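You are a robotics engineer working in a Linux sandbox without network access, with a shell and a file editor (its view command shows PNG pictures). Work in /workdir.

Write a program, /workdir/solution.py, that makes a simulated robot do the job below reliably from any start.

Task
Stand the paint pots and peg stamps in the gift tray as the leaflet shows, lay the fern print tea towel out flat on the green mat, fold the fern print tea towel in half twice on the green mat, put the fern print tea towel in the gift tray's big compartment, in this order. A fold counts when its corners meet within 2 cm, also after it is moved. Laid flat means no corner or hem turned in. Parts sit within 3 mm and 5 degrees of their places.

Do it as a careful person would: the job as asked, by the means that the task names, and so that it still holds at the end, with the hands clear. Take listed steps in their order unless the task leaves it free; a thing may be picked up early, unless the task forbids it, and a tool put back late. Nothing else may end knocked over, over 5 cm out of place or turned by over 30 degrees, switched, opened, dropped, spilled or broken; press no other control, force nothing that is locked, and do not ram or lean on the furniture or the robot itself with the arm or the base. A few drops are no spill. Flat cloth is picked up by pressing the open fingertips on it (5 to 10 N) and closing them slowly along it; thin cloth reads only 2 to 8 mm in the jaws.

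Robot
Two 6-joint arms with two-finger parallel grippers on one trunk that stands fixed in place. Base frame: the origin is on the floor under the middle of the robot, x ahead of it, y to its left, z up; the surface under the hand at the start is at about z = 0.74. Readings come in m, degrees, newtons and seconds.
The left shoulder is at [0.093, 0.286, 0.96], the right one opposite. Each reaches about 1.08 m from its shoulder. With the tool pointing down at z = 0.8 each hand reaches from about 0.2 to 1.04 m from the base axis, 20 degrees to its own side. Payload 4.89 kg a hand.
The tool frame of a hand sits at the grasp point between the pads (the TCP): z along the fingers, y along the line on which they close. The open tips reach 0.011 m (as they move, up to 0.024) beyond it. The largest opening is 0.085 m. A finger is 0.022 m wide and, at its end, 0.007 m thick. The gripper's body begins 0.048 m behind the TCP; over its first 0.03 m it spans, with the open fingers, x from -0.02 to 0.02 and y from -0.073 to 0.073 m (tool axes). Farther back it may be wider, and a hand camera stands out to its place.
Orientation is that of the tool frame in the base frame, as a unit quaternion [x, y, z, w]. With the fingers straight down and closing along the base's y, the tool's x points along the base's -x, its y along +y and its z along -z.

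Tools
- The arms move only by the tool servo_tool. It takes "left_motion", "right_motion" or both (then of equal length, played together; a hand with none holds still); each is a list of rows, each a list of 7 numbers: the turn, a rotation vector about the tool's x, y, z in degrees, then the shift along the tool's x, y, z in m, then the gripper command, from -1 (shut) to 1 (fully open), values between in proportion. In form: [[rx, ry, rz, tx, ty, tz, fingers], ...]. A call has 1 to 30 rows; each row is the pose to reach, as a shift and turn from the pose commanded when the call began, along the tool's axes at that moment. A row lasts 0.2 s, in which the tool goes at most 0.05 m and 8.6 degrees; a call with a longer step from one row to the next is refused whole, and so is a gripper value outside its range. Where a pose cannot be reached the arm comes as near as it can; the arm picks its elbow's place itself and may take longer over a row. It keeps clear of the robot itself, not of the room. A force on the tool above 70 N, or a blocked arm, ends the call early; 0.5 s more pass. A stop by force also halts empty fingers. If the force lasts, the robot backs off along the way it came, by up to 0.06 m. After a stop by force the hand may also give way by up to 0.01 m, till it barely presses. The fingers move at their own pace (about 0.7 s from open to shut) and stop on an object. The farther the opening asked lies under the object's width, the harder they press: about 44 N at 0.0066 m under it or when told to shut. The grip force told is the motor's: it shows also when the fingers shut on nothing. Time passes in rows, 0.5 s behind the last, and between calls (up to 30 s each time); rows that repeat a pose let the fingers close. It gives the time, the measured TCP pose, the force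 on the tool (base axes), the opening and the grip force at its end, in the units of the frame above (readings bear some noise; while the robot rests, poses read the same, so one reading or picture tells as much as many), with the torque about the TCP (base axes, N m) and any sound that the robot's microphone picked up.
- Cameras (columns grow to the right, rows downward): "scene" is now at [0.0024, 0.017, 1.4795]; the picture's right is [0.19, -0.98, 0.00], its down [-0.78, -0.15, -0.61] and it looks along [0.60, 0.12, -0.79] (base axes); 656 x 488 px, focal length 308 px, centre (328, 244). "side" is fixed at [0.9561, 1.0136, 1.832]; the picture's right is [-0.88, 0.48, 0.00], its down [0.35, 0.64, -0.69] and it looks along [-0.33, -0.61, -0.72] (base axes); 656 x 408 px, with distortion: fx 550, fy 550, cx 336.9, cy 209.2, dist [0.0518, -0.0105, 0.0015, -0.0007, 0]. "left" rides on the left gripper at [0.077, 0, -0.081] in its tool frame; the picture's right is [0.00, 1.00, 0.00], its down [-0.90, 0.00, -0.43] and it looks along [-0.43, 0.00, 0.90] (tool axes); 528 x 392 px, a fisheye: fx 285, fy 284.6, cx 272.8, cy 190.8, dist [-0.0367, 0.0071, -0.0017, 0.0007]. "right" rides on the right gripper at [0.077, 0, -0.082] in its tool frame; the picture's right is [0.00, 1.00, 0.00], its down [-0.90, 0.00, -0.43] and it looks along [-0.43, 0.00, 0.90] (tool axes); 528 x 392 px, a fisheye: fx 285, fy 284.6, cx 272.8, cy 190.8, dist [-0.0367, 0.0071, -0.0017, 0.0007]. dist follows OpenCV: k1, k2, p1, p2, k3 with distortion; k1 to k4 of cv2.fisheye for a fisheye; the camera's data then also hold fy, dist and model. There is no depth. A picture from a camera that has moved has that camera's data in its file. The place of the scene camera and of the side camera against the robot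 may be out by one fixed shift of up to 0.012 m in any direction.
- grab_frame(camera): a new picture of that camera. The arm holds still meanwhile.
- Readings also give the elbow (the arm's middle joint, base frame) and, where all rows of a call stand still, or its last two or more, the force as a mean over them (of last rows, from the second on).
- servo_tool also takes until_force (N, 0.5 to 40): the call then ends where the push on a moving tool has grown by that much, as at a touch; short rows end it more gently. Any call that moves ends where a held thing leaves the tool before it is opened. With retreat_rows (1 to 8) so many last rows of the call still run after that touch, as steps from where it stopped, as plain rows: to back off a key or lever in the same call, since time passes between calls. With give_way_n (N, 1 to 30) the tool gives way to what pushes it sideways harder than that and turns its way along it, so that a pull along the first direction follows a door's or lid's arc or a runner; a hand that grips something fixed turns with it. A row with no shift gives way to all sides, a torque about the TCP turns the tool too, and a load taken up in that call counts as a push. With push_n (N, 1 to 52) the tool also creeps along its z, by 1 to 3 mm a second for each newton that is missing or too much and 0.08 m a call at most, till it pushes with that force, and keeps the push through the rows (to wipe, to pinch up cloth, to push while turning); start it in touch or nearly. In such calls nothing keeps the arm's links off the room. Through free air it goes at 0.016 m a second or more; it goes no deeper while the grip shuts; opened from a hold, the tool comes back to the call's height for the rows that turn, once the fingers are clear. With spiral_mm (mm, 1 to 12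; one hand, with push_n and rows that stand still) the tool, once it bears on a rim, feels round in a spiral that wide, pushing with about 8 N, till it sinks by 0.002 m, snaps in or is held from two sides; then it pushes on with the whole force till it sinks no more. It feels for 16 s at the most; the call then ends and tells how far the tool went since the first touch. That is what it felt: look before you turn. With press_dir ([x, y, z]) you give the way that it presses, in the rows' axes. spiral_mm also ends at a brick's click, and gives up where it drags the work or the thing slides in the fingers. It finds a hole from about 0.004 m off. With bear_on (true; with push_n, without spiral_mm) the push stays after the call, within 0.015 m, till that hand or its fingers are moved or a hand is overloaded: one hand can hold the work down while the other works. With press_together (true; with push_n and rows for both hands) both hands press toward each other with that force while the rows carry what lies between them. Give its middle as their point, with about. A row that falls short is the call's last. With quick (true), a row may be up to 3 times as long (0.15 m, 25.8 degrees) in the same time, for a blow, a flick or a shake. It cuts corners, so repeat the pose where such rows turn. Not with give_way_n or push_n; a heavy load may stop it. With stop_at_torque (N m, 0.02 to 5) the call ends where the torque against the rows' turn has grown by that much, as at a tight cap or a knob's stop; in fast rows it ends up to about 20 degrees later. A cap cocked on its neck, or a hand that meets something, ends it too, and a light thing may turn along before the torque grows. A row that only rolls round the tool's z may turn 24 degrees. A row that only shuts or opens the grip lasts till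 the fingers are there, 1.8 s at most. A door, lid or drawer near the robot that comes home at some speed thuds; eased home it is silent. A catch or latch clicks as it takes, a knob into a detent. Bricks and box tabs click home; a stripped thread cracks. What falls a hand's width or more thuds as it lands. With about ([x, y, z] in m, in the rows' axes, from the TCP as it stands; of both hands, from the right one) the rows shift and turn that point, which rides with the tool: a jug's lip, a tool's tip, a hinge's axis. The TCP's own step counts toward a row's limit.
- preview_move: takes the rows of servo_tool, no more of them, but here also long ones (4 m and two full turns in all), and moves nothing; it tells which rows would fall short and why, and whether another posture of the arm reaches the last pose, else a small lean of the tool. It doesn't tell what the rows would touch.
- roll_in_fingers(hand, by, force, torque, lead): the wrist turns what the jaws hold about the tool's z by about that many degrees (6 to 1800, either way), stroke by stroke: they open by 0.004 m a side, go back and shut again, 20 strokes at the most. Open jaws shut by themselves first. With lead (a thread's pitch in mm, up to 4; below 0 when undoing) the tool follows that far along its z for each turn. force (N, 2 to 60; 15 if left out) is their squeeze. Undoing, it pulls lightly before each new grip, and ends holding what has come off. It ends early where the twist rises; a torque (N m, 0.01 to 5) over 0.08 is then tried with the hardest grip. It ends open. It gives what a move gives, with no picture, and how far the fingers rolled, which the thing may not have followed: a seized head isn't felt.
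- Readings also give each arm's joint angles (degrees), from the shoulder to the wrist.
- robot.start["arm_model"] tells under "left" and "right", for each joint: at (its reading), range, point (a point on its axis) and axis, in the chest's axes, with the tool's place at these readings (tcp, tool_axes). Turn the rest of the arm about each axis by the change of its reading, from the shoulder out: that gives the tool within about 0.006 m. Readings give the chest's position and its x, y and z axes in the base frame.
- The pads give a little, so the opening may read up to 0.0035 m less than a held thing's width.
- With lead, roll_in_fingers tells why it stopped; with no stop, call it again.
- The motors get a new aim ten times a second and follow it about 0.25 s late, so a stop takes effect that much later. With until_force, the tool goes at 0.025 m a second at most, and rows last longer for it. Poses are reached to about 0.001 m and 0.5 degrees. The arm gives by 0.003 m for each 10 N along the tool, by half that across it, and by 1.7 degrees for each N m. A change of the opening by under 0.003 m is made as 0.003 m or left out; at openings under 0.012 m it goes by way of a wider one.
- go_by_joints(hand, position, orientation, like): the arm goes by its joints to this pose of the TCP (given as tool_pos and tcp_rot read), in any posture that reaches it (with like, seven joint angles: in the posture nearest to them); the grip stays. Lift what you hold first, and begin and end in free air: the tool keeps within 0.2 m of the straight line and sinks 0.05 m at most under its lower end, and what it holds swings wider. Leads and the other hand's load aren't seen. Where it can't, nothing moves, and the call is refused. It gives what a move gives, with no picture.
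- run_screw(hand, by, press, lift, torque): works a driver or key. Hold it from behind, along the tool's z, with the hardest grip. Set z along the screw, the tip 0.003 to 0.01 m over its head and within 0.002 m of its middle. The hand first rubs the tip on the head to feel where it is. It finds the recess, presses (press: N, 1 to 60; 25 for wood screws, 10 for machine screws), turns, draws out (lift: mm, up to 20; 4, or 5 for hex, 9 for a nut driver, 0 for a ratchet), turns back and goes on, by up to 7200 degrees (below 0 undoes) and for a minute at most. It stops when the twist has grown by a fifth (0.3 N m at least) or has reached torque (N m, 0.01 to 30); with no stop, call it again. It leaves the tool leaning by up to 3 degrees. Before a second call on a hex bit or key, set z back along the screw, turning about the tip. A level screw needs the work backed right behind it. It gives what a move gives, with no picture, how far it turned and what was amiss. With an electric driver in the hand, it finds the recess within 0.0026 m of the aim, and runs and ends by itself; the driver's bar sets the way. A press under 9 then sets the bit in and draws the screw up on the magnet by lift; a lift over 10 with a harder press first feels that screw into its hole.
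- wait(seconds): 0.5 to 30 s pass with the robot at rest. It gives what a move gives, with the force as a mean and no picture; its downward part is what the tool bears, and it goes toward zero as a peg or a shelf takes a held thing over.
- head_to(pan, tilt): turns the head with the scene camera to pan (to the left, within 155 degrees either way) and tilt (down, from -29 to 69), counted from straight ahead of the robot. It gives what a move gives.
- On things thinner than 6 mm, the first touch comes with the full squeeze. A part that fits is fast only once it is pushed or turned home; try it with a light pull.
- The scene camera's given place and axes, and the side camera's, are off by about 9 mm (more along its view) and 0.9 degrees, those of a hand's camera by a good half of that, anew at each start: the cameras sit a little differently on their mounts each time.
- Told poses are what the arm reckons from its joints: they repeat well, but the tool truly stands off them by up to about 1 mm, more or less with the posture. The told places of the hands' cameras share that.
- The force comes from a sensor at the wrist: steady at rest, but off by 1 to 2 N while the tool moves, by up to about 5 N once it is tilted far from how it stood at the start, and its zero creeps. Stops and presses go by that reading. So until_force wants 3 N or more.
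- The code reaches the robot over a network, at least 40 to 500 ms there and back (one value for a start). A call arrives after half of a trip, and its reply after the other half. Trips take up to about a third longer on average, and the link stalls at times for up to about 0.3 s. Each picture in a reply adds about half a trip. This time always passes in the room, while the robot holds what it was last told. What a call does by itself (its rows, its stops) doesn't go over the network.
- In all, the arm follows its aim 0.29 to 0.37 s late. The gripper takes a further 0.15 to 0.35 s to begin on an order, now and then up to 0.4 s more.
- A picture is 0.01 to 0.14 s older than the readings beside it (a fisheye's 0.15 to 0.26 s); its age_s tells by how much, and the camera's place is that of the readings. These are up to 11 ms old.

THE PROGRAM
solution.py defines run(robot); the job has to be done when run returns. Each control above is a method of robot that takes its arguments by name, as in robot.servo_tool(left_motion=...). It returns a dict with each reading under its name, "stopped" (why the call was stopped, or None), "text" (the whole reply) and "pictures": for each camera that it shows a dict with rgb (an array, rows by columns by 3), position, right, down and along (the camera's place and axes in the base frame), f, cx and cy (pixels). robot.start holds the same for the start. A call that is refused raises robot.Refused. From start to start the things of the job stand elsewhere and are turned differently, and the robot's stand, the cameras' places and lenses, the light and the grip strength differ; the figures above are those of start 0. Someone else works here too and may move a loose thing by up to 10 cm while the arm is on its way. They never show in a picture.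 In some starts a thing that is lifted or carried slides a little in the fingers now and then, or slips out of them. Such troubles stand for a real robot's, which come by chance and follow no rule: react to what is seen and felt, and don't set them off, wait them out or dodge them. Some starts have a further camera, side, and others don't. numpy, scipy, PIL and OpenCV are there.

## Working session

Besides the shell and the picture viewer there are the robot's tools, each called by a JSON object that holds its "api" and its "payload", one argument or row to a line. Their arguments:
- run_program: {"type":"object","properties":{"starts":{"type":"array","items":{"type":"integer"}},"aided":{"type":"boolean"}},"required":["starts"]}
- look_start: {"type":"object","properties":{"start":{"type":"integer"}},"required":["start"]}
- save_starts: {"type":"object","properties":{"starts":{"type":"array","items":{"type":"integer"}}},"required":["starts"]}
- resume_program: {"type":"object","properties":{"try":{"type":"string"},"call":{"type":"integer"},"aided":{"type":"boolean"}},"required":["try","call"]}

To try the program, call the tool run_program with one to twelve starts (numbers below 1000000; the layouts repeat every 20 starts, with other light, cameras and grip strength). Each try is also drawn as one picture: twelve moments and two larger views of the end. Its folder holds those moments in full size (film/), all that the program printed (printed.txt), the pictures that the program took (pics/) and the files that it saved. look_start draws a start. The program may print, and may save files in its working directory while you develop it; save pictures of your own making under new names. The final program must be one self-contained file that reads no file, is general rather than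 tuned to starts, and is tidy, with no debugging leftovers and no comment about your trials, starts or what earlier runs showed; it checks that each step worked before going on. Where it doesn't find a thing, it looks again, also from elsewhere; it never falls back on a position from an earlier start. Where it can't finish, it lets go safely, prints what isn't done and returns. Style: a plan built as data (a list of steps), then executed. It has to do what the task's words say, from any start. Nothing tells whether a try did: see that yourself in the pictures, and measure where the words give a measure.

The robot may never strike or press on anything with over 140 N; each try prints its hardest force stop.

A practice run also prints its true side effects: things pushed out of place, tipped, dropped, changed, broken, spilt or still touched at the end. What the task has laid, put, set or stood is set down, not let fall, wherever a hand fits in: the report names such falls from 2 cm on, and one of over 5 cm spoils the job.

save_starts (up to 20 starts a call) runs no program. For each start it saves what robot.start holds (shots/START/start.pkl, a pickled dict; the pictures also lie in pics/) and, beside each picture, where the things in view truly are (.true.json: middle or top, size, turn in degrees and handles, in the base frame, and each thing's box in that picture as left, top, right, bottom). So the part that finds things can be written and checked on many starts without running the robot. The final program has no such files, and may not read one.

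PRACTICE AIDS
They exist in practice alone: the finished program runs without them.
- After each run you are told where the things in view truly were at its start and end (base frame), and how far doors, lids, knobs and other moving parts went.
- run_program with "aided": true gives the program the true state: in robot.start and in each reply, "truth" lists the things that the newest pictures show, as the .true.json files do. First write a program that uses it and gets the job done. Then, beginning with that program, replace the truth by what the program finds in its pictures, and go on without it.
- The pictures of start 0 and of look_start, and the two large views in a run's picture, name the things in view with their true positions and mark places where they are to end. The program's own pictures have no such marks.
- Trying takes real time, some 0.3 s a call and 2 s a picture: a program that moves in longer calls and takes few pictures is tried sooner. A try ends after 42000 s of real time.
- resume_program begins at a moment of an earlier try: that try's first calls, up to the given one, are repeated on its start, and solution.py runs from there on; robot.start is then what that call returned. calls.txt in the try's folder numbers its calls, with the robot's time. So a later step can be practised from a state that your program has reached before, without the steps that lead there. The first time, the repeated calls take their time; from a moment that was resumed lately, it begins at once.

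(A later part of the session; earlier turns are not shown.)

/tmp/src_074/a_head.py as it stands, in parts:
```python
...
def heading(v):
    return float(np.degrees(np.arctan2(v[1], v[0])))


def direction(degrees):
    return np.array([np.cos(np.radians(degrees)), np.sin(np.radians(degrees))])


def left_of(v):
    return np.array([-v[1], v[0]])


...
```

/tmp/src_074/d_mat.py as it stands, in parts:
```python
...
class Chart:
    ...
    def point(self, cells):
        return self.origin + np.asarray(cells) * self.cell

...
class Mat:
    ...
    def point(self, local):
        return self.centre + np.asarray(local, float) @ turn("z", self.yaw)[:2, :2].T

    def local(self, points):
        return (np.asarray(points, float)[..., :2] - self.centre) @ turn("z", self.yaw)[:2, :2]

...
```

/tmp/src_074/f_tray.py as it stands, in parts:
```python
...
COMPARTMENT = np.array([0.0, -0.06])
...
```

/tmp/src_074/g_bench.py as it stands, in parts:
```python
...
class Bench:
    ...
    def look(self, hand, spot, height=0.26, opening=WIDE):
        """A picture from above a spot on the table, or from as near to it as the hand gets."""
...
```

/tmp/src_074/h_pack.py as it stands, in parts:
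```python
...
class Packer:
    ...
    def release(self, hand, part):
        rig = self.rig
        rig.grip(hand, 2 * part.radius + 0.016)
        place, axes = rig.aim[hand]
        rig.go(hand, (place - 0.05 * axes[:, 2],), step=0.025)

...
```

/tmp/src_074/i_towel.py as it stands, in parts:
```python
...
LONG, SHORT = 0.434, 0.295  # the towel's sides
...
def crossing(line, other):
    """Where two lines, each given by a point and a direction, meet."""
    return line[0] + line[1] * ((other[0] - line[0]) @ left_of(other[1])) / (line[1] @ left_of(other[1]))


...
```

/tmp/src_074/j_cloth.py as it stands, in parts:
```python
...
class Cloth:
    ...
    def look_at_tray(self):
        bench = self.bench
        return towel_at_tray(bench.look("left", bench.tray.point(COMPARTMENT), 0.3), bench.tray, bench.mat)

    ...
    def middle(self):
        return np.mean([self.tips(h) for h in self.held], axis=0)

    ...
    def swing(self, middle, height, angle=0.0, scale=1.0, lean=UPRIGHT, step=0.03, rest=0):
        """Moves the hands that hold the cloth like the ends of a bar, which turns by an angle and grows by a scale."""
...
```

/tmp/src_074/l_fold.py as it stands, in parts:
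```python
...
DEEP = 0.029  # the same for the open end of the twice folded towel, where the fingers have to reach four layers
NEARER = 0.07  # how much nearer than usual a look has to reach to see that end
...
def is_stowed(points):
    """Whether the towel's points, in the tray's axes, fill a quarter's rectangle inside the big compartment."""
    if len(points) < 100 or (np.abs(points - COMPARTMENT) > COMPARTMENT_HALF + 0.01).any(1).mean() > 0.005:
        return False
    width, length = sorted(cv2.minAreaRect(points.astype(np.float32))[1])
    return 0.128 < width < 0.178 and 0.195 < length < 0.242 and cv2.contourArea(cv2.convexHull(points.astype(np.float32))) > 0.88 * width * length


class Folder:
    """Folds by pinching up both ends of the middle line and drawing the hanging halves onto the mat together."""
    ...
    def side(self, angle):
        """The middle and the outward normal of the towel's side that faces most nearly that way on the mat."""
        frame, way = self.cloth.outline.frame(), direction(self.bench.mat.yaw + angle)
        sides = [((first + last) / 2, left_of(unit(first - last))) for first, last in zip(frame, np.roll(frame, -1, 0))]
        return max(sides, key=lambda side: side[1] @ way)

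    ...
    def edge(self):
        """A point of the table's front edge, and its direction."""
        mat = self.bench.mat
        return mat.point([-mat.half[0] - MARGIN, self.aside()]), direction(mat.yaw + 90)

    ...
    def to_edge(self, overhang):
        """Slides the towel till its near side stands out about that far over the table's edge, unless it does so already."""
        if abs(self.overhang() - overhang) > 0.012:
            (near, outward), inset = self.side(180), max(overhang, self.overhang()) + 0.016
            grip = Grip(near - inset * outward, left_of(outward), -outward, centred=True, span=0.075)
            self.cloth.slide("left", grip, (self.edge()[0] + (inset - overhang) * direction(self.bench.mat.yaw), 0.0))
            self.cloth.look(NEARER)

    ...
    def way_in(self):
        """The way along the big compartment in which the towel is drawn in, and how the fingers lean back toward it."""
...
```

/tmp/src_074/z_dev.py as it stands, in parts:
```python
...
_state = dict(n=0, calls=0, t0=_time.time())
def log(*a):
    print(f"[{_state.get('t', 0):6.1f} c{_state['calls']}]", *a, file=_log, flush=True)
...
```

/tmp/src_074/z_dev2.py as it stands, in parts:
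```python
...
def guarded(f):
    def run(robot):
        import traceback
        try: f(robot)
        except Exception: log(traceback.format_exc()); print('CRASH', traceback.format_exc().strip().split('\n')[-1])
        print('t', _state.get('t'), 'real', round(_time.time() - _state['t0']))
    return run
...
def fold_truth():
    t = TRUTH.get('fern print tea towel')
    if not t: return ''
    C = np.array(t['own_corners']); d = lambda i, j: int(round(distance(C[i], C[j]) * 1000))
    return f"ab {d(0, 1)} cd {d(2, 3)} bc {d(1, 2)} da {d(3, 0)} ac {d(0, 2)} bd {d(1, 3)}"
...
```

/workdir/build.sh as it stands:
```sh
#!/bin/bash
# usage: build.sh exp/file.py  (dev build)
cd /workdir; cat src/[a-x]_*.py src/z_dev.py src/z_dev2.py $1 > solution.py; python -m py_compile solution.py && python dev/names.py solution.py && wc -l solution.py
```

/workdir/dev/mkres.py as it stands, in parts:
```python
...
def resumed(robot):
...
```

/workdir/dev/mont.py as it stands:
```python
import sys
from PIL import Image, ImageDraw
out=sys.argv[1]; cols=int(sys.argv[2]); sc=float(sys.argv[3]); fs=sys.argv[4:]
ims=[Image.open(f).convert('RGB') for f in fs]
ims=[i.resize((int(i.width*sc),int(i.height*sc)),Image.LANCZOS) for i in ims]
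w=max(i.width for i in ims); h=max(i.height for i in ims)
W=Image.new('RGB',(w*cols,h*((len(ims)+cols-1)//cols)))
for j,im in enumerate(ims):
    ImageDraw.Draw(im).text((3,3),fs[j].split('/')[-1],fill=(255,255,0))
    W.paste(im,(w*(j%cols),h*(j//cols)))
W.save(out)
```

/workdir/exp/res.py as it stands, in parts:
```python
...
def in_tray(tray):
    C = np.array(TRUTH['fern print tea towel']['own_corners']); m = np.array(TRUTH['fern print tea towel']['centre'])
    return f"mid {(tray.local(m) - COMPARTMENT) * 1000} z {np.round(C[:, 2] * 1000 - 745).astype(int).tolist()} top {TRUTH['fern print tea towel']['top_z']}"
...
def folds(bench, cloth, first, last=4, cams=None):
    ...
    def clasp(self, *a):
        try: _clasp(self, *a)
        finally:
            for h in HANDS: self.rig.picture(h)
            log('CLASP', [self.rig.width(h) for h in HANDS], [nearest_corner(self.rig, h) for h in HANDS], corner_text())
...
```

```bash
cd /workdir && cat dev/mkres.py; cat dev/stow.py; cat src/z_dev.py src/z_dev2.py | cut -c1-260; ls -la --time-style=full-iso runs | awk '{print $7, $9}' | tail -60 | cut -c1-8,19- | tr '\n' ';'
```

```text
# mkres.py run:call ... -> exp/res.py (what a resumed program needs)
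import sys, json, pickle, glob, re, os
R={}
old='/workdir/exp/res.json'
if os.path.exists(old): R=json.load(open(old))
for a in sys.argv[1:]:
    run,call=a.split(':'); d='/workdir/runs/'+run
    t=[l.split()[1] for l in open(d+'/calls.txt') if l.split()[0]==call][0]
    s=int(re.search(r'start(\d+)',run).group(1))
    st=pickle.load(open(f'/workdir/shots/{s%20}/start.pkl','rb'))
    o=json.load(open(sorted(glob.glob(d+'/o*.json'))[0]))
    m={h:json.load(open(sorted(glob.glob(d+f'/p*_{h}.json'))[-1])) for h in ('left','right')}
    R[t]=dict(name=a,mat=o['mat'],mount={h:m[h]['mount'] for h in m},balance={h:m[h]['balance'] for h in m},arm_model=st['arm_model'])
json.dump(R,open(old,'w'))
open('/workdir/exp/res.py','w').write('RES = '+repr(R)+'''
def resumed(robot):
    t = robot.start['t']; key = min(RES, key=lambda k: abs(float(k) - t)); R = RES[key]
    spy = Spy(robot); start = dict(robot.start)
    if 'left_tool_pos' not in start: start = dict(robot.wait(seconds=0.5))
    start['arm_model'] = R['arm_model']; spy.start = start
    bench = Bench(spy); rig = bench.rig; bench.mat = Mat(*R['mat'], TABLE); cloth = Cloth(bench)
    for h in HANDS:
        rig.mount[h] = np.array(R['mount'][h]); rig.balance[h] = np.array(R['balance'][h])
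        if rig.width(h) < 0.02: cloth.held[h] = Grip([0, 0], [0, 1], [1, 0], yaw=yaw_of(rig.aim[h][1])); rig.opening[h] = 0.0
        else: rig.opening[h] = rig.width(h)
    log('resumed', R['name'], t, cloth.held)
    return R['name'], bench, rig, cloth
''')
print({k:v['name'] for k,v in R.items()})
import sys, re, json, glob, numpy as np
for run in sys.argv[1:]:
    L = open(f'runs/{run}/log.txt').read().split('\n')
    tr = None
    for f in sorted(glob.glob(f'runs/{run}/p*.json'))[::-1]:
        t = json.load(open(f))['truth']
        if 'gift tray' in t: tr = t['gift tray']; break
    yaw = np.radians(tr['yaw']); c = np.array(tr['centre'][:2]) + 0.06 * np.array([np.sin(yaw), -np.cos(yaw)])
    a = np.radians(90 + (tr['yaw'] - 90 + 90) % 180 - 90); way = np.array([np.cos(a), np.sin(a)]); left = np.array([-way[1], way[0]]); rim = (c - 0.13 * way) * 1000
    k = max(i for i, l in enumerate(L) if 'CLASP' in l); print('==', run, L[k][:60], L[k].split(']')[-1])
    for l in L[k + 1:]:
        m = re.search(r'(swing|release) tip \[([^]]*)\] \[([\d.]+)', l)
        if not m: continue
        tip = np.array(m.group(2).split(), float); C = np.array(re.findall(r'[abcd]\((-?\d+),(-?\d+),(-?\d+)\)', l), float)
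        f = lambda p: '%4.0f %4.0f %3.0f' % ((p[:2] - rim) @ way, (p[:2] - rim) @ left, p[2])
        print(m.group(1)[:3], 'w' + m.group(3), 'tip', f(tip), '|', ' | '.join(n + f(p) for n, p in zip('abcd', C)))
# ======== development hooks
import json as _json, time as _time, pickle as _pickle
np.set_printoptions(precision=1, suppress=True, linewidth=200)
_log = open('log.txt', 'w')
TRUTH = {}
_state = dict(n=0, calls=0, t0=_time.time())
def log(*a):
    print(f"[{_state.get('t', 0):6.1f} c{_state['calls']}]", *a, file=_log, flush=True)
class Spy:
    def __init__(self, robot):
        self._r = robot; self.start = robot.start; self.Refused = robot.Refused; self.note(robot.start)
    def note(self, rep):
        tr = rep.get('truth') or []
        for t in (tr['things'] if isinstance(tr, dict) else tr): TRUTH[t['name']] = t
        if 't' in rep: _state['t'] = rep['t']
    def __getattr__(self, name):
        f = getattr(self._r, name)
        def call(**k):
            if _state.get('t', 0) > _state.get('cap', 1400): raise RuntimeError('CAPPED')
            rep = f(**k); _state['calls'] += 1; self.note(rep); self.last = rep
            if rep.get('stopped') or 'spiral_mm' in k or 'ound' in rep.get('text', ''):
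                hands = [h for h in HANDS if h + '_motion' in k]
                log('   stop:', str(rep.get('stopped')).split('; the commanded')[0].replace('the force on the tool changed by as much as was asked', 'touch')[:300], [l for l in rep['text'].split('\n') if 'ound' in l or 'spiral' in l or 'felt' in l][:2] if not 
                    *[(np.round(rep[h + '_tool_pos'], 4).tolist(), rep[h + '_wrist_force'], rep[h + '_grip_width']) for h in hands])
            return rep
        return call
_picture = Rig.picture
def _spy_picture(self, hand):
    p = _picture(self, hand); d = self.robot.last['pictures'][hand]
    _state['n'] += 1; name = f"p{_state['n']:03d}_{hand}"; p.name = name
    cv2.imwrite(name + '.png', p.rgb[..., ::-1])
    j = {k: (v.tolist() if hasattr(v, 'tolist') else v) for k, v in d.items() if k != 'rgb'}
    j.update(tcp=self.pose(hand)[0].tolist(), tcp_axes=self.pose(hand)[1].tolist(), width=self.width(hand), mount=self.mount[hand].tolist(), balance=self.balance[hand].tolist(), truth=TRUTH)
    _json.dump(j, open(name + '.json', 'w')); log('   pic', name)
    return p
Rig.picture = _spy_picture
def true_of(name):
    for n, t in TRUTH.items():
        if n.split()[0] == name.split()[0] and n.split()[-1] == name.split()[-1]: return t
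def show(v):
    if isinstance(v, Part):
        t = true_of(v.name); e = f" err {(v.centre - t['centre']) * 1000} tilt {t['tilt']}" if t else ''
        return f"<{v.name} {'L%d' % heading(v.axis) if v.lying else 'S' if v.axis[2] > 0 else 'UPSIDE'} {np.round(v.centre * 1000)}{e}>"
    if isinstance(v, Picture): return getattr(v, 'name', 'pic')
    if isinstance(v, np.ndarray): return str(v * 1000) if v.ndim == 1 and v.size < 7 else f'arr{v.shape}'
    if isinstance(v, (list, tuple)): return '(' + ', '.join(show(x) for x in v[:8]) + ')'
    if isinstance(v, float): return f'{v:.4g}'
    return str(v)[:100] if isinstance(v, (str, int, bool, np.bool_, type(None), dict)) else type(v).__name__
def trace(cls, *names):
    for n in names:
        def wrapper(self, *a, _f=getattr(cls, n), _n=n, **k):
            log(_n, show(a))
            try: r = _f(self, *a, **k)
            except Trouble as e: log(_n, 'TROUBLE', e); raise
            if r is not None: log('  ', _n, '->', show(r))
            return r
        setattr(cls, n, wrapper)
def draw_outline(o, pictures, name, marks=()):
    ims = [o.chart.view(p, p.rgb, TABLE) for p in pictures]
    im = np.ascontiguousarray(ims[0][..., ::-1]).copy()
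    clear = o.chart.view(pictures[0], pictures[0].clear.astype(np.float32), TABLE) > 0.99
    for p, i in list(zip(pictures, ims))[1:]:
        c = o.chart.view(p, p.clear.astype(np.float32), TABLE) > 0.99
        im[c & ~clear] = i[..., ::-1][c & ~clear]; clear |= c
    im = np.ascontiguousarray(im.transpose(1, 0, 2)[::-1, ::-1]); H, W = im.shape[:2]
    def px(p):
        c = o.chart.index(p); return int(round(W - 1 - c[1])), int(round(H - 1 - c[0]))
    for p, h in zip(o.points, o.heights):
        cv2.circle(im, px(p), 1, (255, 0, 0) if h < 0.004 else (0, 255, 255) if h < 0.008 else (0, 128, 255) if h < 0.015 else (0, 0, 255), -1)
    for c in o.corners:
        if c.flaw < 5:
            cv2.circle(im, px(c.tip), 3, (255, 0, 255), -1)
            cv2.putText(im, f'{c.flaw:.1f}', px(c.tip - 0.012 * c.inward), 0, 0.5, (255, 255, 255), 1, cv2.LINE_AA)
    t = TRUTH.get('fern print tea towel')
    for k, c in enumerate(t['own_corners'] if t else []):
        cv2.drawMarker(im, px(np.array(c[:2])), (0, 0, 0), cv2.MARKER_TILTED_CROSS, 9, 1)
        cv2.putText(im, f"{'abcd'[k]}{(c[2] - .74) * 1000:.0f}", px(np.array(c[:2]) + [-0.012, 0]), 0, 0.45, (0, 0, 160), 1, cv2.LINE_AA)
    for m in marks: cv2.drawMarker(im, px(m), (0, 0, 255), cv2.MARKER_CROSS, 12, 2)
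    cv2.putText(im, f'area {o.area / LONG / SHORT:.2f}', (W - 110, 14), 0, 0.5, (0, 0, 0), 1, cv2.LINE_AA)
    cv2.imwrite(name, im)
def towel_truth():
    t = TRUTH.get('fern print tea towel')
    if not t: return ''
    C = np.array(t['own_corners'])
    return f"T {np.round(C * 1000).astype(int).tolist()} open {t['lies_open']} top {t['top_z']} sides {np.round(np.linalg.norm(C - np.roll(C, -1, 0), axis=1) * 1000).astype(int).tolist()}"
_outline_init = Outline.__init__
def _spy_outline(self, pictures, mat, *a):
    _outline_init(self, pictures, mat, *a); _state['o'] = _state.get('o', 0) + 1; _state['outline'] = self
    name = f"o{_state['o']:02d}"; draw_outline(self, pictures, name + '.png')
    _json.dump(dict(pics=[p.name for p in pictures], mat=[mat.centre.tolist(), mat.yaw, mat.half.tolist()]), open(name + '.json', 'w'))
    log(name, f'area {self.area / LONG / SHORT:.2f}', [round(c.flaw, 1) for c in self.corners[:4]], np.round(np.array(cv2.minAreaRect(self.points.astype(np.float32))[1]) * 1000), towel_truth())
Outline.__init__ = _spy_outline
trace(Cloth, 'trail', 'lay_out', 'smooth_out', 'put_down')
_shift = Outline.shift
def _spy_shift(self, *a):
    r = _shift(self, *a); log('   shift', None if r is None else r * 1000); return r
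Outline.shift = _spy_shift
def nearest_corner(rig, hand):
    t = TRUTH.get('fern print tea towel')
    if not t: return ''
    p, a = rig.pose(hand); C = (np.array(t['own_corners']) - p) @ a * 1000 - [0, 0, 23.5]; k = np.linalg.norm(C, axis=1).argmin()
    return f"{'abcd'[k]} {C[k].round().astype(int).tolist()}"
_pinch = Cloth.pinch
def _spy_pinch(self, grips):
    name = f"o{_state['o']:02d}.png"; im = cv2.imread(name); o = _state['outline']; H, W = im.shape[:2]
    def px(p):
        c = o.chart.index(p); return int(round(W - 1 - c[1])), int(round(H - 1 - c[0]))
    for hand, grip in grips.items():
        for s in (-1, 1):
            m = grip.start + s * (grip.span / 2 + 0.003) * grip.along
            cv2.line(im, px(m - 0.011 * left_of(grip.along)), px(m + 0.011 * left_of(grip.along)), (0, 160, 0) if hand == 'left' else (160, 0, 160), 3)
    cv2.imwrite(name, im); t = _state['t']
    try: _pinch(self, grips)
    finally:
        if TRUTH: self.rig.picture(sorted(grips)[0])
        for hand, grip in grips.items(): log('pinch', hand, grip.spot * 1000, 'yaw %.0f' % yaw_of(self.rig.aim[hand][1]), 'tilt %.0f' % np.degrees(np.arccos(min(1, -self.rig.aim[hand][1][2, 2]))), 'w', self.rig.width(hand), 'took %.0f' % (_state['t'] - t), nea
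Cloth.pinch = _spy_pinch
_stretch = Cloth.stretch
def _spy_stretch(self, longest):
    d = distance(self.tips('left'), self.tips('right')); _stretch(self, longest)
    log('stretch %.3f -> %.3f of %.3f' % (d, distance(self.tips('left'), self.tips('right')), longest), [self.rig.width(h) for h in HANDS], [nearest_corner(self.rig, h) for h in HANDS] if TRUTH and snap(self.rig) is None else '')
Cloth.stretch = _spy_stretch
_check = Cloth.check
def _spy_check(self, stopped):
    try: _check(self, stopped)
    except Trouble as e: log('   CHECK', e, {h: (self.rig.width(h), (self.rig.pose(h)[0] * 1000).round().tolist()) for h in self.held}, str(stopped)[:80]); raise
Cloth.check = _spy_check
def guarded(f):
    def run(robot):
        import traceback
        try: f(robot)
        except Exception: log(traceback.format_exc()); print('CRASH', traceback.format_exc().strip().split('\n')[-1])
        print('t', _state.get('t'), 'real', round(_time.time() - _state['t0']))
    return run
def snap(rig, cam='scene', note=None):
    rgb = rig.robot.grab_frame(camera=cam)['pictures'][cam]['rgb']; _state['s'] = _state.get('s', 0) + 1
    cv2.imwrite(f"s{_state['s']:02d}.png", np.ascontiguousarray(rgb[..., ::-1]))
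    if note is not None: log(f"s{_state['s']:02d}", note, towel_truth())
def fold_truth():
    t = TRUTH.get('fern print tea towel')
    if not t: return ''
    C = np.array(t['own_corners']); d = lambda i, j: int(round(distance(C[i], C[j]) * 1000))
    return f"ab {d(0, 1)} cd {d(2, 3)} bc {d(1, 2)} da {d(3, 0)} ac {d(0, 2)} bd {d(1, 3)}"
def corner_text():
    t = TRUTH.get('fern print tea towel')
    if not t: return ''
    C = np.round(np.array(t['own_corners']) * 1000).astype(int) - [0, 0, 740]
    return ' '.join(f"{k}({c[0]},{c[1]},{c[2]})" for k, c in zip('abcd', C))
def spy_swings(*cams):
    _swing, _release = Cloth.swing, Cloth.release
    def note(self, what):
        for cam in cams: snap(self.rig, cam)
        log(f"s{_state['s']:02d}", what, 'tip', (self.tips('left') - TABLE * UP) * 1000, [round(self.rig.width(h) * 1000, 1) for h in HANDS], corner_text())
    def swing(self, *a, **k): _swing(self, *a, **k); note(self, 'swing')
    def release(self, *a, **k): _release(self, *a, **k); note(self, 'release')
    Cloth.swing, Cloth.release = swing, release
11:44:29 060_start0;11:44:32 061_start0;11:44:32 062_start0;11:44:32 063_start8;11:44:33 064_start0;11:45:05 065_start40;11:45:05 065_start41;11:45:05 065_start43;11:45:05 065_start44;11:45:05 065_start46;11:45:05 065_start47;11:45:05 065_start50;11:45:05 065_start53;11:45:05 065_start56;11:45:05 065_start57;11:45:38 066_start42;11:45:38 066_start45;11:45:38 066_start48;11:45:38 066_start49;11:45:38 066_start51;11:45:38 066_start52;11:45:38 066_start54;11:45:38 066_start55;11:45:38 066_start58;11:45:38 066_start60;11:46:03 067_start48;11:46:03 068_start61;11:46:05 068_start62;11:46:03 068_start63;11:46:03 068_start64;11:46:03 068_start66;11:46:03 068_start67;11:46:03 068_start69;11:46:03 068_start70;11:46:03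 068_start75;11:46:03 068_start76;11:46:05 069_start64;11:46:12 070_start64;11:46:12 071_start64;11:46:12 072_start64;12:23:12 073_start81;12:14:02 073_start83;12:13:11 073_start84;12:13:23 073_start87;12:23:34 073_start89;12:33:38 073_start90;12:28:12 073_start93;12:19:27 073_start95;12:04:54 073_start96;12:14:54 073_start98;13:31:13 074_start81;13:16:21 074_start83;13:05:42 074_start84;13:13:57 074_start87;13:18:50 074_start89;13:06:45 074_start90;13:25:51 074_start93;13:17:32 074_start95;13:18:58 074_start96;13:04:08 074_start98;
```

```bash
cd /workdir && for s in 95 90 84; do echo == $s; python dev/stow.py 074_start$s; done; nproc; free -g | head -2
```

```text
== 95
== 074_start95 [ 611.8 c341] CLASP [0.0051, 0.03] ['d [68, 29, -11]', 'c [1  a(309,-60,4) b(312,-56,6) c(308,-57,22) d(313,-55,-3)
swi w3.9 tip  -67 -536  93 | a-121 -571  69 | b-110 -570  82 | c-111 -591 102 | d-115 -568  64
swi w3.9 tip   11 -539 263 | a -43 -543 241 | b -28 -556 253 | c -32 -593 277 | d -41 -535 238
swi w3.9 tip -150   -0 263 | a -96    1 243 | b-113   14 255 | c-107   57 278 | d-100   -8 239
swi w3.9 tip -145   -0 198 | a -91    2 178 | b-109   14 190 | c-102   57 212 | d -95   -6 173
swi w3.9 tip  -40   -0 158 | a  16   10 136 | b   1   17 149 | c   8   49 168 | d  10    3 129
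swi w3.9 tip   40   -0  80 | a  75   33  47 | b  71   36  55 | c  76   64  83 | d  66   30  38
swi w3.9 tip  140   -0  45 | a 171   45  14 | b 169   47  20 | c 175   64  48 | d 120   15   6
swi w3.9 tip  208   -0  21 | a 225   43   6 | b 229   59   6 | c 236   72  36 | d 171   12   6
rel w24.2 tip  248   -0  78 | a 226   44   6 | b 229   60   6 | c 237   75  15 | d 172   12   6
== 90
== 074_start90 [ 515.4 c261] CLASP [0.0125, 0.0304] ['a [57, 29, -1]', 'b [  a(368,-66,-12) b(387,-73,45) c(363,-71,19) d(364,-71,-9)
swi w12.2 tip -446  246  96 | a-499  274  84 | b-512  232 132 | c-502  266 101 | d-505  272  85
swi w12.2 tip -426  171 263 | a-483  191 248 | b-490  153 299 | c-486  190 274 | d-489  194 254
swi w6.7 tip -150    0 263 | a-107   18 228 | b-114   58 263 | c-109   29 249 | d-102   23 238
swi w6.7 tip -145    0 198 | a-101   20 164 | b-107   57 199 | c-103   29 184 | d -96   23 173
swi w6.7 tip  -40    0 158 | a   5   10 126 | b  -3   58 159 | c   2   28 145 | d  11   18 137
swi w6.7 tip   40    0  80 | a  77   28  42 | b  78   54  75 | c  75   31  60 | d  80   30  49
swi w6.7 tip  140    0  45 | a 170   44   7 | b 175   53  36 | c 171   36  21 | d 172   41  13
swi w6.7 tip  209    0  21 | a 195   45  17 | b 239   60  28 | c 211   43   6 | d 199   46   6
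rel w23.7 tip  249    1  79 | a 195   46  17 | b 239   72  21 | c 211   43   6 | d 200   47   6
== 84
== 074_start84 [ 473.1 c278] CLASP [0.006, 0.0303] ['a [66, 20, -8]', 'c [1  a(322,-73,-1) b(317,-73,18) c(317,-79,15) d(320,-75,7)
swi w3.9 tip -297  288  94 | a-342  338  84 | b-345  335 105 | c-352  341  99 | d-346  339  92
swi w3.9 tip -317  214 263 | a-324  269 253 | b-347  262 268 | c-344  274 261 | d-333  268 256
swi w3.9 tip -150    0 263 | a-101   25 257 | b-114   48 273 | c-103   50 265 | d-105   36 256
swi w3.9 tip -145   -0 198 | a -96   28 192 | b-110   48 208 | c-100   52 200 | d-100   38 191
swi w3.9 tip  -40   -0 158 | a   7   32 150 | b  -4   49 169 | c   6   52 161 | d   4   40 153
swi w3.9 tip   40   -0  80 | a  68   59  73 | b  68   62  89 | c  69   69  85 | d  67   65  80
swi w3.9 tip  140    0  45 | a 160   64  43 | b 163   67  59 | c 164   73  55 | d 159   69  51
swi w3.9 tip  209    0  21 | a 226   65  21 | b 230   66  37 | c 230   73  33 | d 226   70  29
rel w24.0 tip  249    0  78 | a 228   66   6 | b 237   70  13 | c 235   74  11 | d 233   70   9
2
               total        used        free      shared  buff/cache   available
Mem:               3           0           3           0           0           3
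```

```bash
cd /workdir && for s in 95 90; do grep -n "FOLD\|CLASP" runs/074_start$s/log.txt | cut -c1-200; done; grep -n "" runs/074_start95/calls.txt | sed -n '322,342p' | cut -c1-100; cat exp/r19.py | head -40 | cut -c1-200
```

```text
163:[ 505.7 c288] FOLD ab 432 cd 433 bc 19 da 10 ac 436 bd 429 [133.  134.  427.2 436.7] [0.8 0.6 1.7 4.3] a(755,62,9) b(323,57,9) c(319,54,-9) d(752,57,1)
166:[ 527.1 c293] CLASP [0.0035, 0.0035] ['c [6, -1, -26]', 'c [-109, 0, -24]'] a(752,60,9) b(328,56,24) c(326,50,25) d(749,55,1)
182:[ 557.1 c318] FOLD ab 4 cd 5 bc 4 da 5 ac 7 bd 4 [138.5 158.2 207.2 228.1] [1.2 9.3 2.1 9. ] a(678,61,2) b(675,59,4) c(675,56,6) d(675,57,1)
187:[ 584.6 c330] FOLD ab 5 cd 15 bc 7 da 9 ac 12 bd 9 [138.5 158.2 207.2 228.1] [1.2 9.3 2.1 9. ] a(317,-65,-18) b(319,-62,-14) c(316,-59,-8) d(324,-61,-21)
194:[ 611.8 c341] CLASP [0.0051, 0.03] ['d [68, 29, -11]', 'c [124, 295, 222]'] a(309,-60,4) b(312,-56,6) c(308,-57,22) d(313,-55,-3)
205:[ 643.1 c362] FOLD ab 16 cd 92 bc 20 da 63 ac 35 bd 75 [141.9 153.1 209.9 214.1] [11.8 11.2  0.2 10.9] a(633,603,6) b(636,619,6) c(643,635,15) d(580,569,6)
119:[ 399.2 c208] FOLD ab 433 cd 436 bc 18 da 7 ac 430 bd 439 [146.6 150.3 434.6 438.9] [0.1 1.8 5.5 5.4] a(803,58,1) b(370,56,-5) c(373,58,13) d(809,62,3)
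122:[ 425.6 c213] CLASP [0.0038, 0.0026] ['b [4, -1, -21]', 'b [-122, 3, -21]'] a(800,57,1) b(377,52,21) c(377,58,24) d(805,61,3)
138:[ 461.9 c238] FOLD ab 10 cd 3 bc 10 da 6 ac 7 bd 11 [151.  151.2 218.2 219.2] [3.1 1.5 3.7 3.4] a(726,54,1) b(729,53,11) c(731,59,3) d(728,60,2)
143:[ 491.4 c250] FOLD ab 12 cd 3 bc 12 da 6 ac 6 bd 13 [151.  151.2 218.2 219.2] [3.1 1.5 3.7 3.4] a(378,-78,-10) b(371,-77,0) c(374,-82,-10) d(376,-84,-10)
150:[ 515.4 c261] CLASP [0.0125, 0.0304] ['a [57, 29, -1]', 'b [102, 277, 193]'] a(368,-66,-12) b(387,-73,45) c(363,-71,19) d(364,-71,-9)
161:[ 548.9 c282] FOLD ab 51 cd 12 bc 42 da 12 ac 20 bd 49 [150.8 151.1 210.8 215.3] [8.  1.3 4.  3.3] a(769,559,17) b(756,608,21) c(776,574,6) d(770,564,6)
322:322 564.7 s servo_tool
323:323 565.9 s servo_tool
324:324 568.9 s servo_tool
325:325 574.0 s servo_tool
326:326 579.2 s servo_tool
327:327 582.0 s servo_tool
328:328 583.2 s servo_tool
329:329 584.6 s servo_tool
330:330 584.7 s grab_frame
331:331 586.0 s servo_tool
332:332 589.6 s servo_tool
333:333 589.7 s grab_frame
334:334 591.7 s servo_tool
335:335 591.8 s grab_frame
336:336 593.9 s servo_tool
337:337 594.0 s grab_frame
338:338 598.3 s servo_tool
339:339 611.8 s servo_tool
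340:340 611.9 s grab_frame
341:341 612.0 s grab_frame
342:342 613.9 s servo_tool
_state['cap'] = 1100
def cycle(bench, cloth, f, deep, bite):
    rig, mat = bench.rig, bench.mat; way = direction(mat.yaw)
    length = cloth.outline.sides()[2:].mean(); log('CYCLE', deep, bite, fold_truth(), corner_text(), cloth.outline.sides() * 1000)
    near, outward = f.side(180); inset = deep + 0.016
    cloth.slide('left', Grip(near - inset * outward, left_of(outward), -outward, centred=True, span=0.075), f.edge()[0] + 0.016 * way)
    rig.picture('left'); log('  slid', corner_text())
    _play = Rig.play
    def play(self, tracks, **k):
        if len(tracks['left']) > 12 and tracks['left'][-1][2] == 0.0:
            t = tracks['left']; _play(self, {'left': t[:7]}); self.picture('left'); log('  dipped', len(t), corner_text()); _play(self, {'left': t[7:-12]}); self.picture('left'); log('  lifted', corne
        return _play(self, tracks, **k)
    Rig.play = play
    try: cloth.clasp({'left': f.edge()[0]}, way, deep, bite, 0.02)
    finally: Rig.play = _play
    rig.picture('left'); log('  shut', rig.width('left'), corner_text()); depth = length - bite
    cloth.swing(cloth.middle()[:2] + 0.15 * depth * way, 0.5 * depth, step=0.02)
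    cloth.swing(cloth.middle()[:2] + 0.4 * depth * way, depth + 0.07, step=0.02, rest=3); rig.picture('left')
    C = np.array(TRUTH['fern print tea towel']['own_corners']); L = np.linalg.norm(C - cloth.tips('left'), axis=1) * 1000
    log('  hangs', rig.width('left'), L.round(), fold_truth()); print('hangs', deep, bite, rig.width('left'), L.round())
    y = f.aside()
    for x, h in ((0.09, depth + 0.03), (0.08, depth - 0.005), (0.0, depth - 0.04), (-0.08, 0.075), (-0.12, 0.03), (-0.13, 0.016)):
        cloth.swing(mat.point([x, y]), h, lean=25 * way * (h < 0.1), step=0.015)
    cloth.release('left', opening=0.024); cloth.look(); log('  laid', fold_truth(), corner_text()); print('laid', fold_truth())
def run_(robot):
    name, bench, rig, cloth = resumed(robot); f = Folder(cloth); cloth.look()
    for deep, bite in PLAN: cycle(bench, cloth, f, deep, bite)
PLAN = [(0.038, 0.03)] * 2
run = guarded(run_)
```

```bash
cd /workdir && rm -f exp/res.json && python dev/mkres.py 074_start95:330 074_start90:250 && cp exp/res.py exp/head.py && cat > exp/s1.py <<'EOF'
_state['cap'] = 1100
def stow(self):
    cloth, mat, tray = self.cloth, self.bench.mat, self.bench.tray
    (way, lean), ahead, depth = self.way_in(), direction(mat.yaw), LONG / 2 - DEEP + 0.005
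    rim = tray.point(COMPARTMENT) - tray.half[0] * way
    cloth.look(NEARER)
    self.to_edge(DEEP - 0.004)
    cloth.clasp({"left": crossing(self.side(180), self.edge()) - OFF * left_of(ahead)}, ahead, DEEP)
    cloth.swing(cloth.middle()[:2] + 0.3 * depth * ahead, 0.5 * depth, lean=L1 * ahead, step=0.02)
    cloth.swing(cloth.middle()[:2] + 0.3 * depth * ahead, depth + 0.07, lean=L2 * ahead, step=0.02)
    cloth.swing(rim - 0.15 * way, depth + 0.07, heading(-way) - mat.yaw, lean=-L2 * way, rest=3)
    for along, height, tilt in COURSE:
        cloth.swing(rim + along * way, height, lean=-tilt * way, step=0.015)
    cloth.swing(tray.point(COMPARTMENT) + (depth - LONG / 4 - 0.006) * way, 0.021, lean=lean, step=0.012)
    cloth.release("left", opening=0.024)
    print('stowed', is_stowed(tray.local(cloth.look_at_tray()[0])))
Folder.stow = stow
D = LONG / 2 - DEEP + 0.005
OFF, L1, L2 = 0.012, -10, -20
COURSE = ((-0.145, D + 0.005, -20), (-0.04, D - 0.035, -20), (0.04, 0.08, -15), (0.13, 0.055, -10), (0.18, 0.03, 0))
def run_(robot):
    name, bench, rig, cloth = resumed(robot)
    folds(bench, cloth, 3)
    log('END', in_tray(bench.tray), fold_truth())
run = guarded(run_)
EOF
cat exp/head.py exp/r16.py exp/s1.py > exp/res.py; ./build.sh exp/res.py
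```

```text
{'584.7': '074_start95:330', '491.7': '074_start90:250'}
ATTR? outline min 554
2412 solution.py
```

{"api": "resume_program", "payload": {
  "try": "074_start95",
  "call": 330,
  "aided": true
}}

```text
start 95: the program ran to its end; ended at 652 s after 42 calls; force stops 0; side effects: none; picture: runs/075_start95/film.png
truly, at the start (base frame, m): gift tray middle [0.541, 0.496, 0.754], turned -178.0 degrees; teal fabric paint pot middle [0.617, -0.233, 0.771], turned -92.0 degrees; yellow fabric paint pot middle [0.475, -0.291, 0.771], turned 63.0 degrees; pink fabric paint pot middle [0.475, -0.391, 0.758], turned -179.0 degrees; blue fabric paint pot middle [0.651, -0.35, 0.771], turned 94.0 degrees; green peg stamp middle [0.555, -0.329, 0.771], turned 77.0 degrees; red peg stamp middle [0.682, -0.234, 0.771], turned 128.0 degrees; black peg stamp middle [0.558, -0.245, 0.771], turned 150.0 degrees; fern print tea towel middle [0.616, 0.024, 0.76], its own corners [[0.723, 0.07, 0.748], [0.658, -0.019, 0.741], [0.546, -0.062, 0.741], [0.553, 0.159, 0.741]], 24% lying open; green mat top [0.575, 0.07, 0.74], turned -90.0 degrees; gift tray's big compartment top [0.539, 0.556, 0.745], turned -178.0 degrees; small parts board middle [0.586, -0.272, 0.744], turned -92.0 degrees
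truly, at the end (base frame, m): gift tray middle [0.541, 0.496, 0.754], turned -178.0 degrees; teal fabric paint pot middle [0.617, -0.233, 0.771], turned -92.0 degrees; yellow fabric paint pot middle [0.475, -0.291, 0.771], turned 63.0 degrees; pink fabric paint pot middle [0.475, -0.391, 0.758], turned -179.0 degrees; blue fabric paint pot middle [0.651, -0.35, 0.771], turned 94.0 degrees; green peg stamp middle [0.555, -0.329, 0.771], turned 77.0 degrees; red peg stamp middle [0.682, -0.234, 0.771], turned 128.0 degrees; black peg stamp middle [0.558, -0.245, 0.771], turned 150.0 degrees; fern print tea towel middle [0.536, 0.559, 0.75], its own corners [[0.641, 0.624, 0.746], [0.642, 0.625, 0.747], [0.644, 0.626, 0.749], [0.639, 0.618, 0.746]], 25% lying open; green mat top [0.575, 0.07, 0.74], turned -90.0 degrees; gift tray's big compartment top [0.539, 0.556, 0.745], turned -178.0 degrees; small parts board middle [0.586, -0.272, 0.744], turned -92.0 degrees
stowed True
stow ab 2 cd 10 bc 3 da 6 ac 5 bd 8
t 651.5 real 2657
```

{"api": "resume_program", "payload": {
  "try": "074_start90",
  "call": 250,
  "aided": true
}}

```text
start 90: the program ran to its end; ended at 561 s after 42 calls; force stops 0; side effects: none; picture: runs/076_start90/film.png
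truly, at the start (base frame, m): gift tray middle [0.739, 0.5, 0.754], turned 75.0 degrees; teal fabric paint pot middle [0.663, -0.291, 0.771], turned -103.0 degrees; yellow fabric paint pot middle [0.514, -0.197, 0.758], turned -167.0 degrees; pink fabric paint pot middle [0.456, -0.307, 0.758], turned 104.0 degrees; blue fabric paint pot middle [0.722, -0.367, 0.771], turned -60.0 degrees; green peg stamp middle [0.61, -0.352, 0.771], turned 98.0 degrees; red peg stamp middle [0.729, -0.295, 0.771], turned -90.0 degrees; black peg stamp middle [0.6, -0.272, 0.771], turned 178.0 degrees; fern print tea towel middle [0.666, 0.024, 0.76], its own corners [[0.773, 0.07, 0.748], [0.708, -0.019, 0.741], [0.596, -0.062, 0.741], [0.603, 0.159, 0.741]], 24% lying open; green mat top [0.625, 0.07, 0.74], turned -90.0 degrees; gift tray's big compartment top [0.797, 0.485, 0.745], turned 75.0 degrees; small parts board middle [0.637, -0.308, 0.744], turned -82.0 degrees
truly, at the end (base frame, m): gift tray middle [0.739, 0.5, 0.754], turned 75.0 degrees; teal fabric paint pot middle [0.663, -0.291, 0.771], turned -103.0 degrees; yellow fabric paint pot middle [0.514, -0.197, 0.758], turned -167.0 degrees; pink fabric paint pot middle [0.456, -0.307, 0.758], turned 104.0 degrees; blue fabric paint pot middle [0.722, -0.367, 0.771], turned -60.0 degrees; green peg stamp middle [0.61, -0.352, 0.771], turned 98.0 degrees; red peg stamp middle [0.729, -0.295, 0.771], turned -90.0 degrees; black peg stamp middle [0.6, -0.272, 0.771], turned 178.0 degrees; fern print tea towel middle [0.808, 0.497, 0.751], its own corners [[0.796, 0.595, 0.747], [0.768, 0.611, 0.769], [0.776, 0.613, 0.751], [0.772, 0.613, 0.747]], 25% lying open; green mat top [0.625, 0.07, 0.74], turned -90.0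 degrees; gift tray's big compartment top [0.797, 0.485, 0.745], turned 75.0 degrees; small parts board middle [0.637, -0.308, 0.744], turned -82.0 degrees
stowed True
stow ab 39 cd 6 bc 20 da 30 ac 27 bd 22
t 560.9 real 1872
```

```bash
cd /workdir; ls runs | tail -3; python dev/stow.py 075_start95 076_start90; ls runs/076_start90 | tr '\n' ' '
```

```text
074_start98
075_start95
076_start90
== 075_start95 [ 618.5 c19] CLASP [0.0055, 0.03] ['d [55, 24, -16]', 'c [12  a(311,-58,7) b(312,-56,10) c(308,-57,25) d(314,-55,3)
swi w4.3 tip  -29 -550  94 | a -40 -612 119 | b -39 -609 123 | c -13 -610 132 | d -44 -608 113
swi w4.3 tip   29 -552 263 | a  34 -616 286 | b  35 -613 289 | c  61 -609 292 | d  27 -612 280
swi w4.3 tip -150    0 263 | a-149   66 285 | b-150   64 287 | c-152   64 297 | d-140   57 280
swi w4.3 tip -145   -0 198 | a-144   66 220 | b-145   64 222 | c-147   64 233 | d-136   57 215
swi w4.3 tip  -40   -0 158 | a -57   65 175 | b -58   63 179 | c -70   59 190 | d -46   58 173
swi w4.3 tip   40   -0  80 | a  41   65 101 | b  39   64 103 | c  17   61 115 | d  47   57  98
swi w4.3 tip  130   -0  55 | a 137   65  76 | b 136   63  78 | c 113   62  92 | d 141   56  72
swi w4.3 tip  180   -0  30 | a 194   64  48 | b 193   62  50 | c 176   62  68 | d 195   56  44
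swi w4.3 tip  208    0  21 | a 232   63  23 | b 232   62  25 | c 235   63  42 | d 229   56  22
rel w24.6 tip  248   -0  78 | a 234   64   6 | b 235   65   7 | c 237   66   9 | d 232   59   6
== 076_start90 [ 524.8 c19] CLASP [0.0083, 0.0304] ['a [42, 30, 0]', 'b [12  a(368,-63,-12) b(366,-75,31) c(361,-69,7) d(361,-64,-5)
swi w7.0 tip -448  206  92 | a-492  230  92 | b-481  157 117 | c-498  203 117 | d-498  221 115
swi w6.7 tip -433  150 263 | a-482  163 260 | b-446   92 277 | c-483  127 288 | d-485  149 284
swi w6.4 tip -150   -0 263 | a-118   22 265 | b-197   40 279 | c-151   51 296 | d-126   34 295
swi w6.4 tip -145   -0 198 | a-111   21 201 | b-194   35 213 | c-146   51 231 | d-120   34 231
swi w6.4 tip  -40    0 158 | a  -6   24 162 | b -87   40 174 | c -41   52 191 | d -16   36 189
swi w6.4 tip   40    0  80 | a  73   32  81 | b   7   52 106 | c  48   49 114 | d  61   44 112
swi w6.4 tip  130    0  55 | a 164   33  55 | b 103   54  85 | c 140   49  91 | d 141   49  91
swi w6.4 tip  180   -0  30 | a 213   31  24 | b 166   56  64 | c 202   44  63 | d 202   47  62
swi w6.1 tip  209    0  21 | a 229   31   6 | b 227   58  52 | c 247   38  36 | d 247   43  28
rel w24.0 tip  249    0  78 | a 237   30   7 | b 245   61  29 | c 249   54  11 | d 248   57   7
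calls.txt film film.png log.txt o01.json o01.png o02.json o02.png p001_left.json p001_left.png p002_left.json p002_left.png p003_left.json p003_left.png p004_left.json p004_left.png p005_left.json p005_left.png p006_left.json p006_left.png p007_left.json p007_left.png p008_right.json p008_right.png p009_left.json p009_left.png pics printed.txt s01.png s02.png s03.png s04.png s05.png s06.png s07.png s08.png s09.png s10.png s11.png solution.py 
```

```bash
cd /workdir && cd runs/076_start90 && python ../../dev/mont.py ../../dev/m.png 3 1.0 o02.png p007_left.png p009_left.png ../075_start95/o02.png ../075_start95/p007_left.png ../075_start95/p009_left.png; head -20 log.txt | cut -c1-260
```

```text
[ 491.7 c0] resumed 074_start90:250 491.7 {}
[ 497.4 c4]    pic p001_left
[ 500.1 c6]    pic p002_left
[ 502.8 c8]    pic p003_left
[ 502.8 c8] o01 area 0.25 [0.0, 1.3, 1.9, 3.7] [253. 157.] T [[378, -78, 730], [371, -77, 740], [374, -82, 730], [376, -84, 730]] open 0.25 top 0.759 sides [12, 12, 3, 6]
[ 502.8 c8] START ab 12 cd 3 bc 12 da 6 ac 6 bd 13 a(378,-78,-10) b(371,-77,0) c(374,-82,-10) d(376,-84,-10)
[ 506.6 c11]    pic p004_left
[ 509.2 c13]    pic p005_left
[ 511.9 c15]    pic p006_left
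[ 511.9 c15] o02 area 0.25 [0.7, 1.0, 1.7, 1.9] [216. 156.] T [[378, -78, 730], [371, -77, 740], [374, -82, 730], [376, -84, 730]] open 0.25 top 0.759 sides [12, 12, 3, 6]
[ 524.8 c18]    pic p007_left
[ 524.8 c19]    pic p008_right
[ 524.8 c19] CLASP [0.0083, 0.0304] ['a [42, 30, 0]', 'b [121, 275, 210]'] a(368,-63,-12) b(366,-75,31) c(361,-69,7) d(361,-64,-5)
[ 528.4 c21] s02 swing tip [448.5 -20.5  92.5] [7.0, 30.4] a(414,-57,92) b(487,-65,117) c(438,-70,117) d(421,-65,115)
[ 531.8 c23] s03 swing tip [506.6 -20.4 262.8] [6.7, 30.4] a(481,-64,260) b(559,-48,277) c(516,-75,288) d(494,-71,284)
[ 537.1 c25] s04 swing tip [724.5 213.9 262.8] [6.4, 30.4] a(712,251,265) b(674,179,279) c(675,226,296) d(698,246,295)
[ 539.6 c27] s05 swing tip [725.9 219.  198. ] [6.4, 30.4] a(714,257,201) b(679,181,213) c(676,231,231) d(699,252,231)
[ 542.7 c29] s06 swing tip [752.9 320.2 157.9] [6.4, 30.4] a(738,359,162) b(702,285,174) c(703,333,191) d(724,353,189)
[ 545.8 c31] s07 swing tip [773.5 397.5  80. ] [6.4, 30.4] a(751,438,81) b(715,379,106) c(728,418,114) d(737,429,112)
[ 548.7 c33] s08 swing tip [796.9 484.6  55. ] [6.4, 30.4] a(774,526,55) b(738,472,85) c(752,507,91) d(753,508,91)
```

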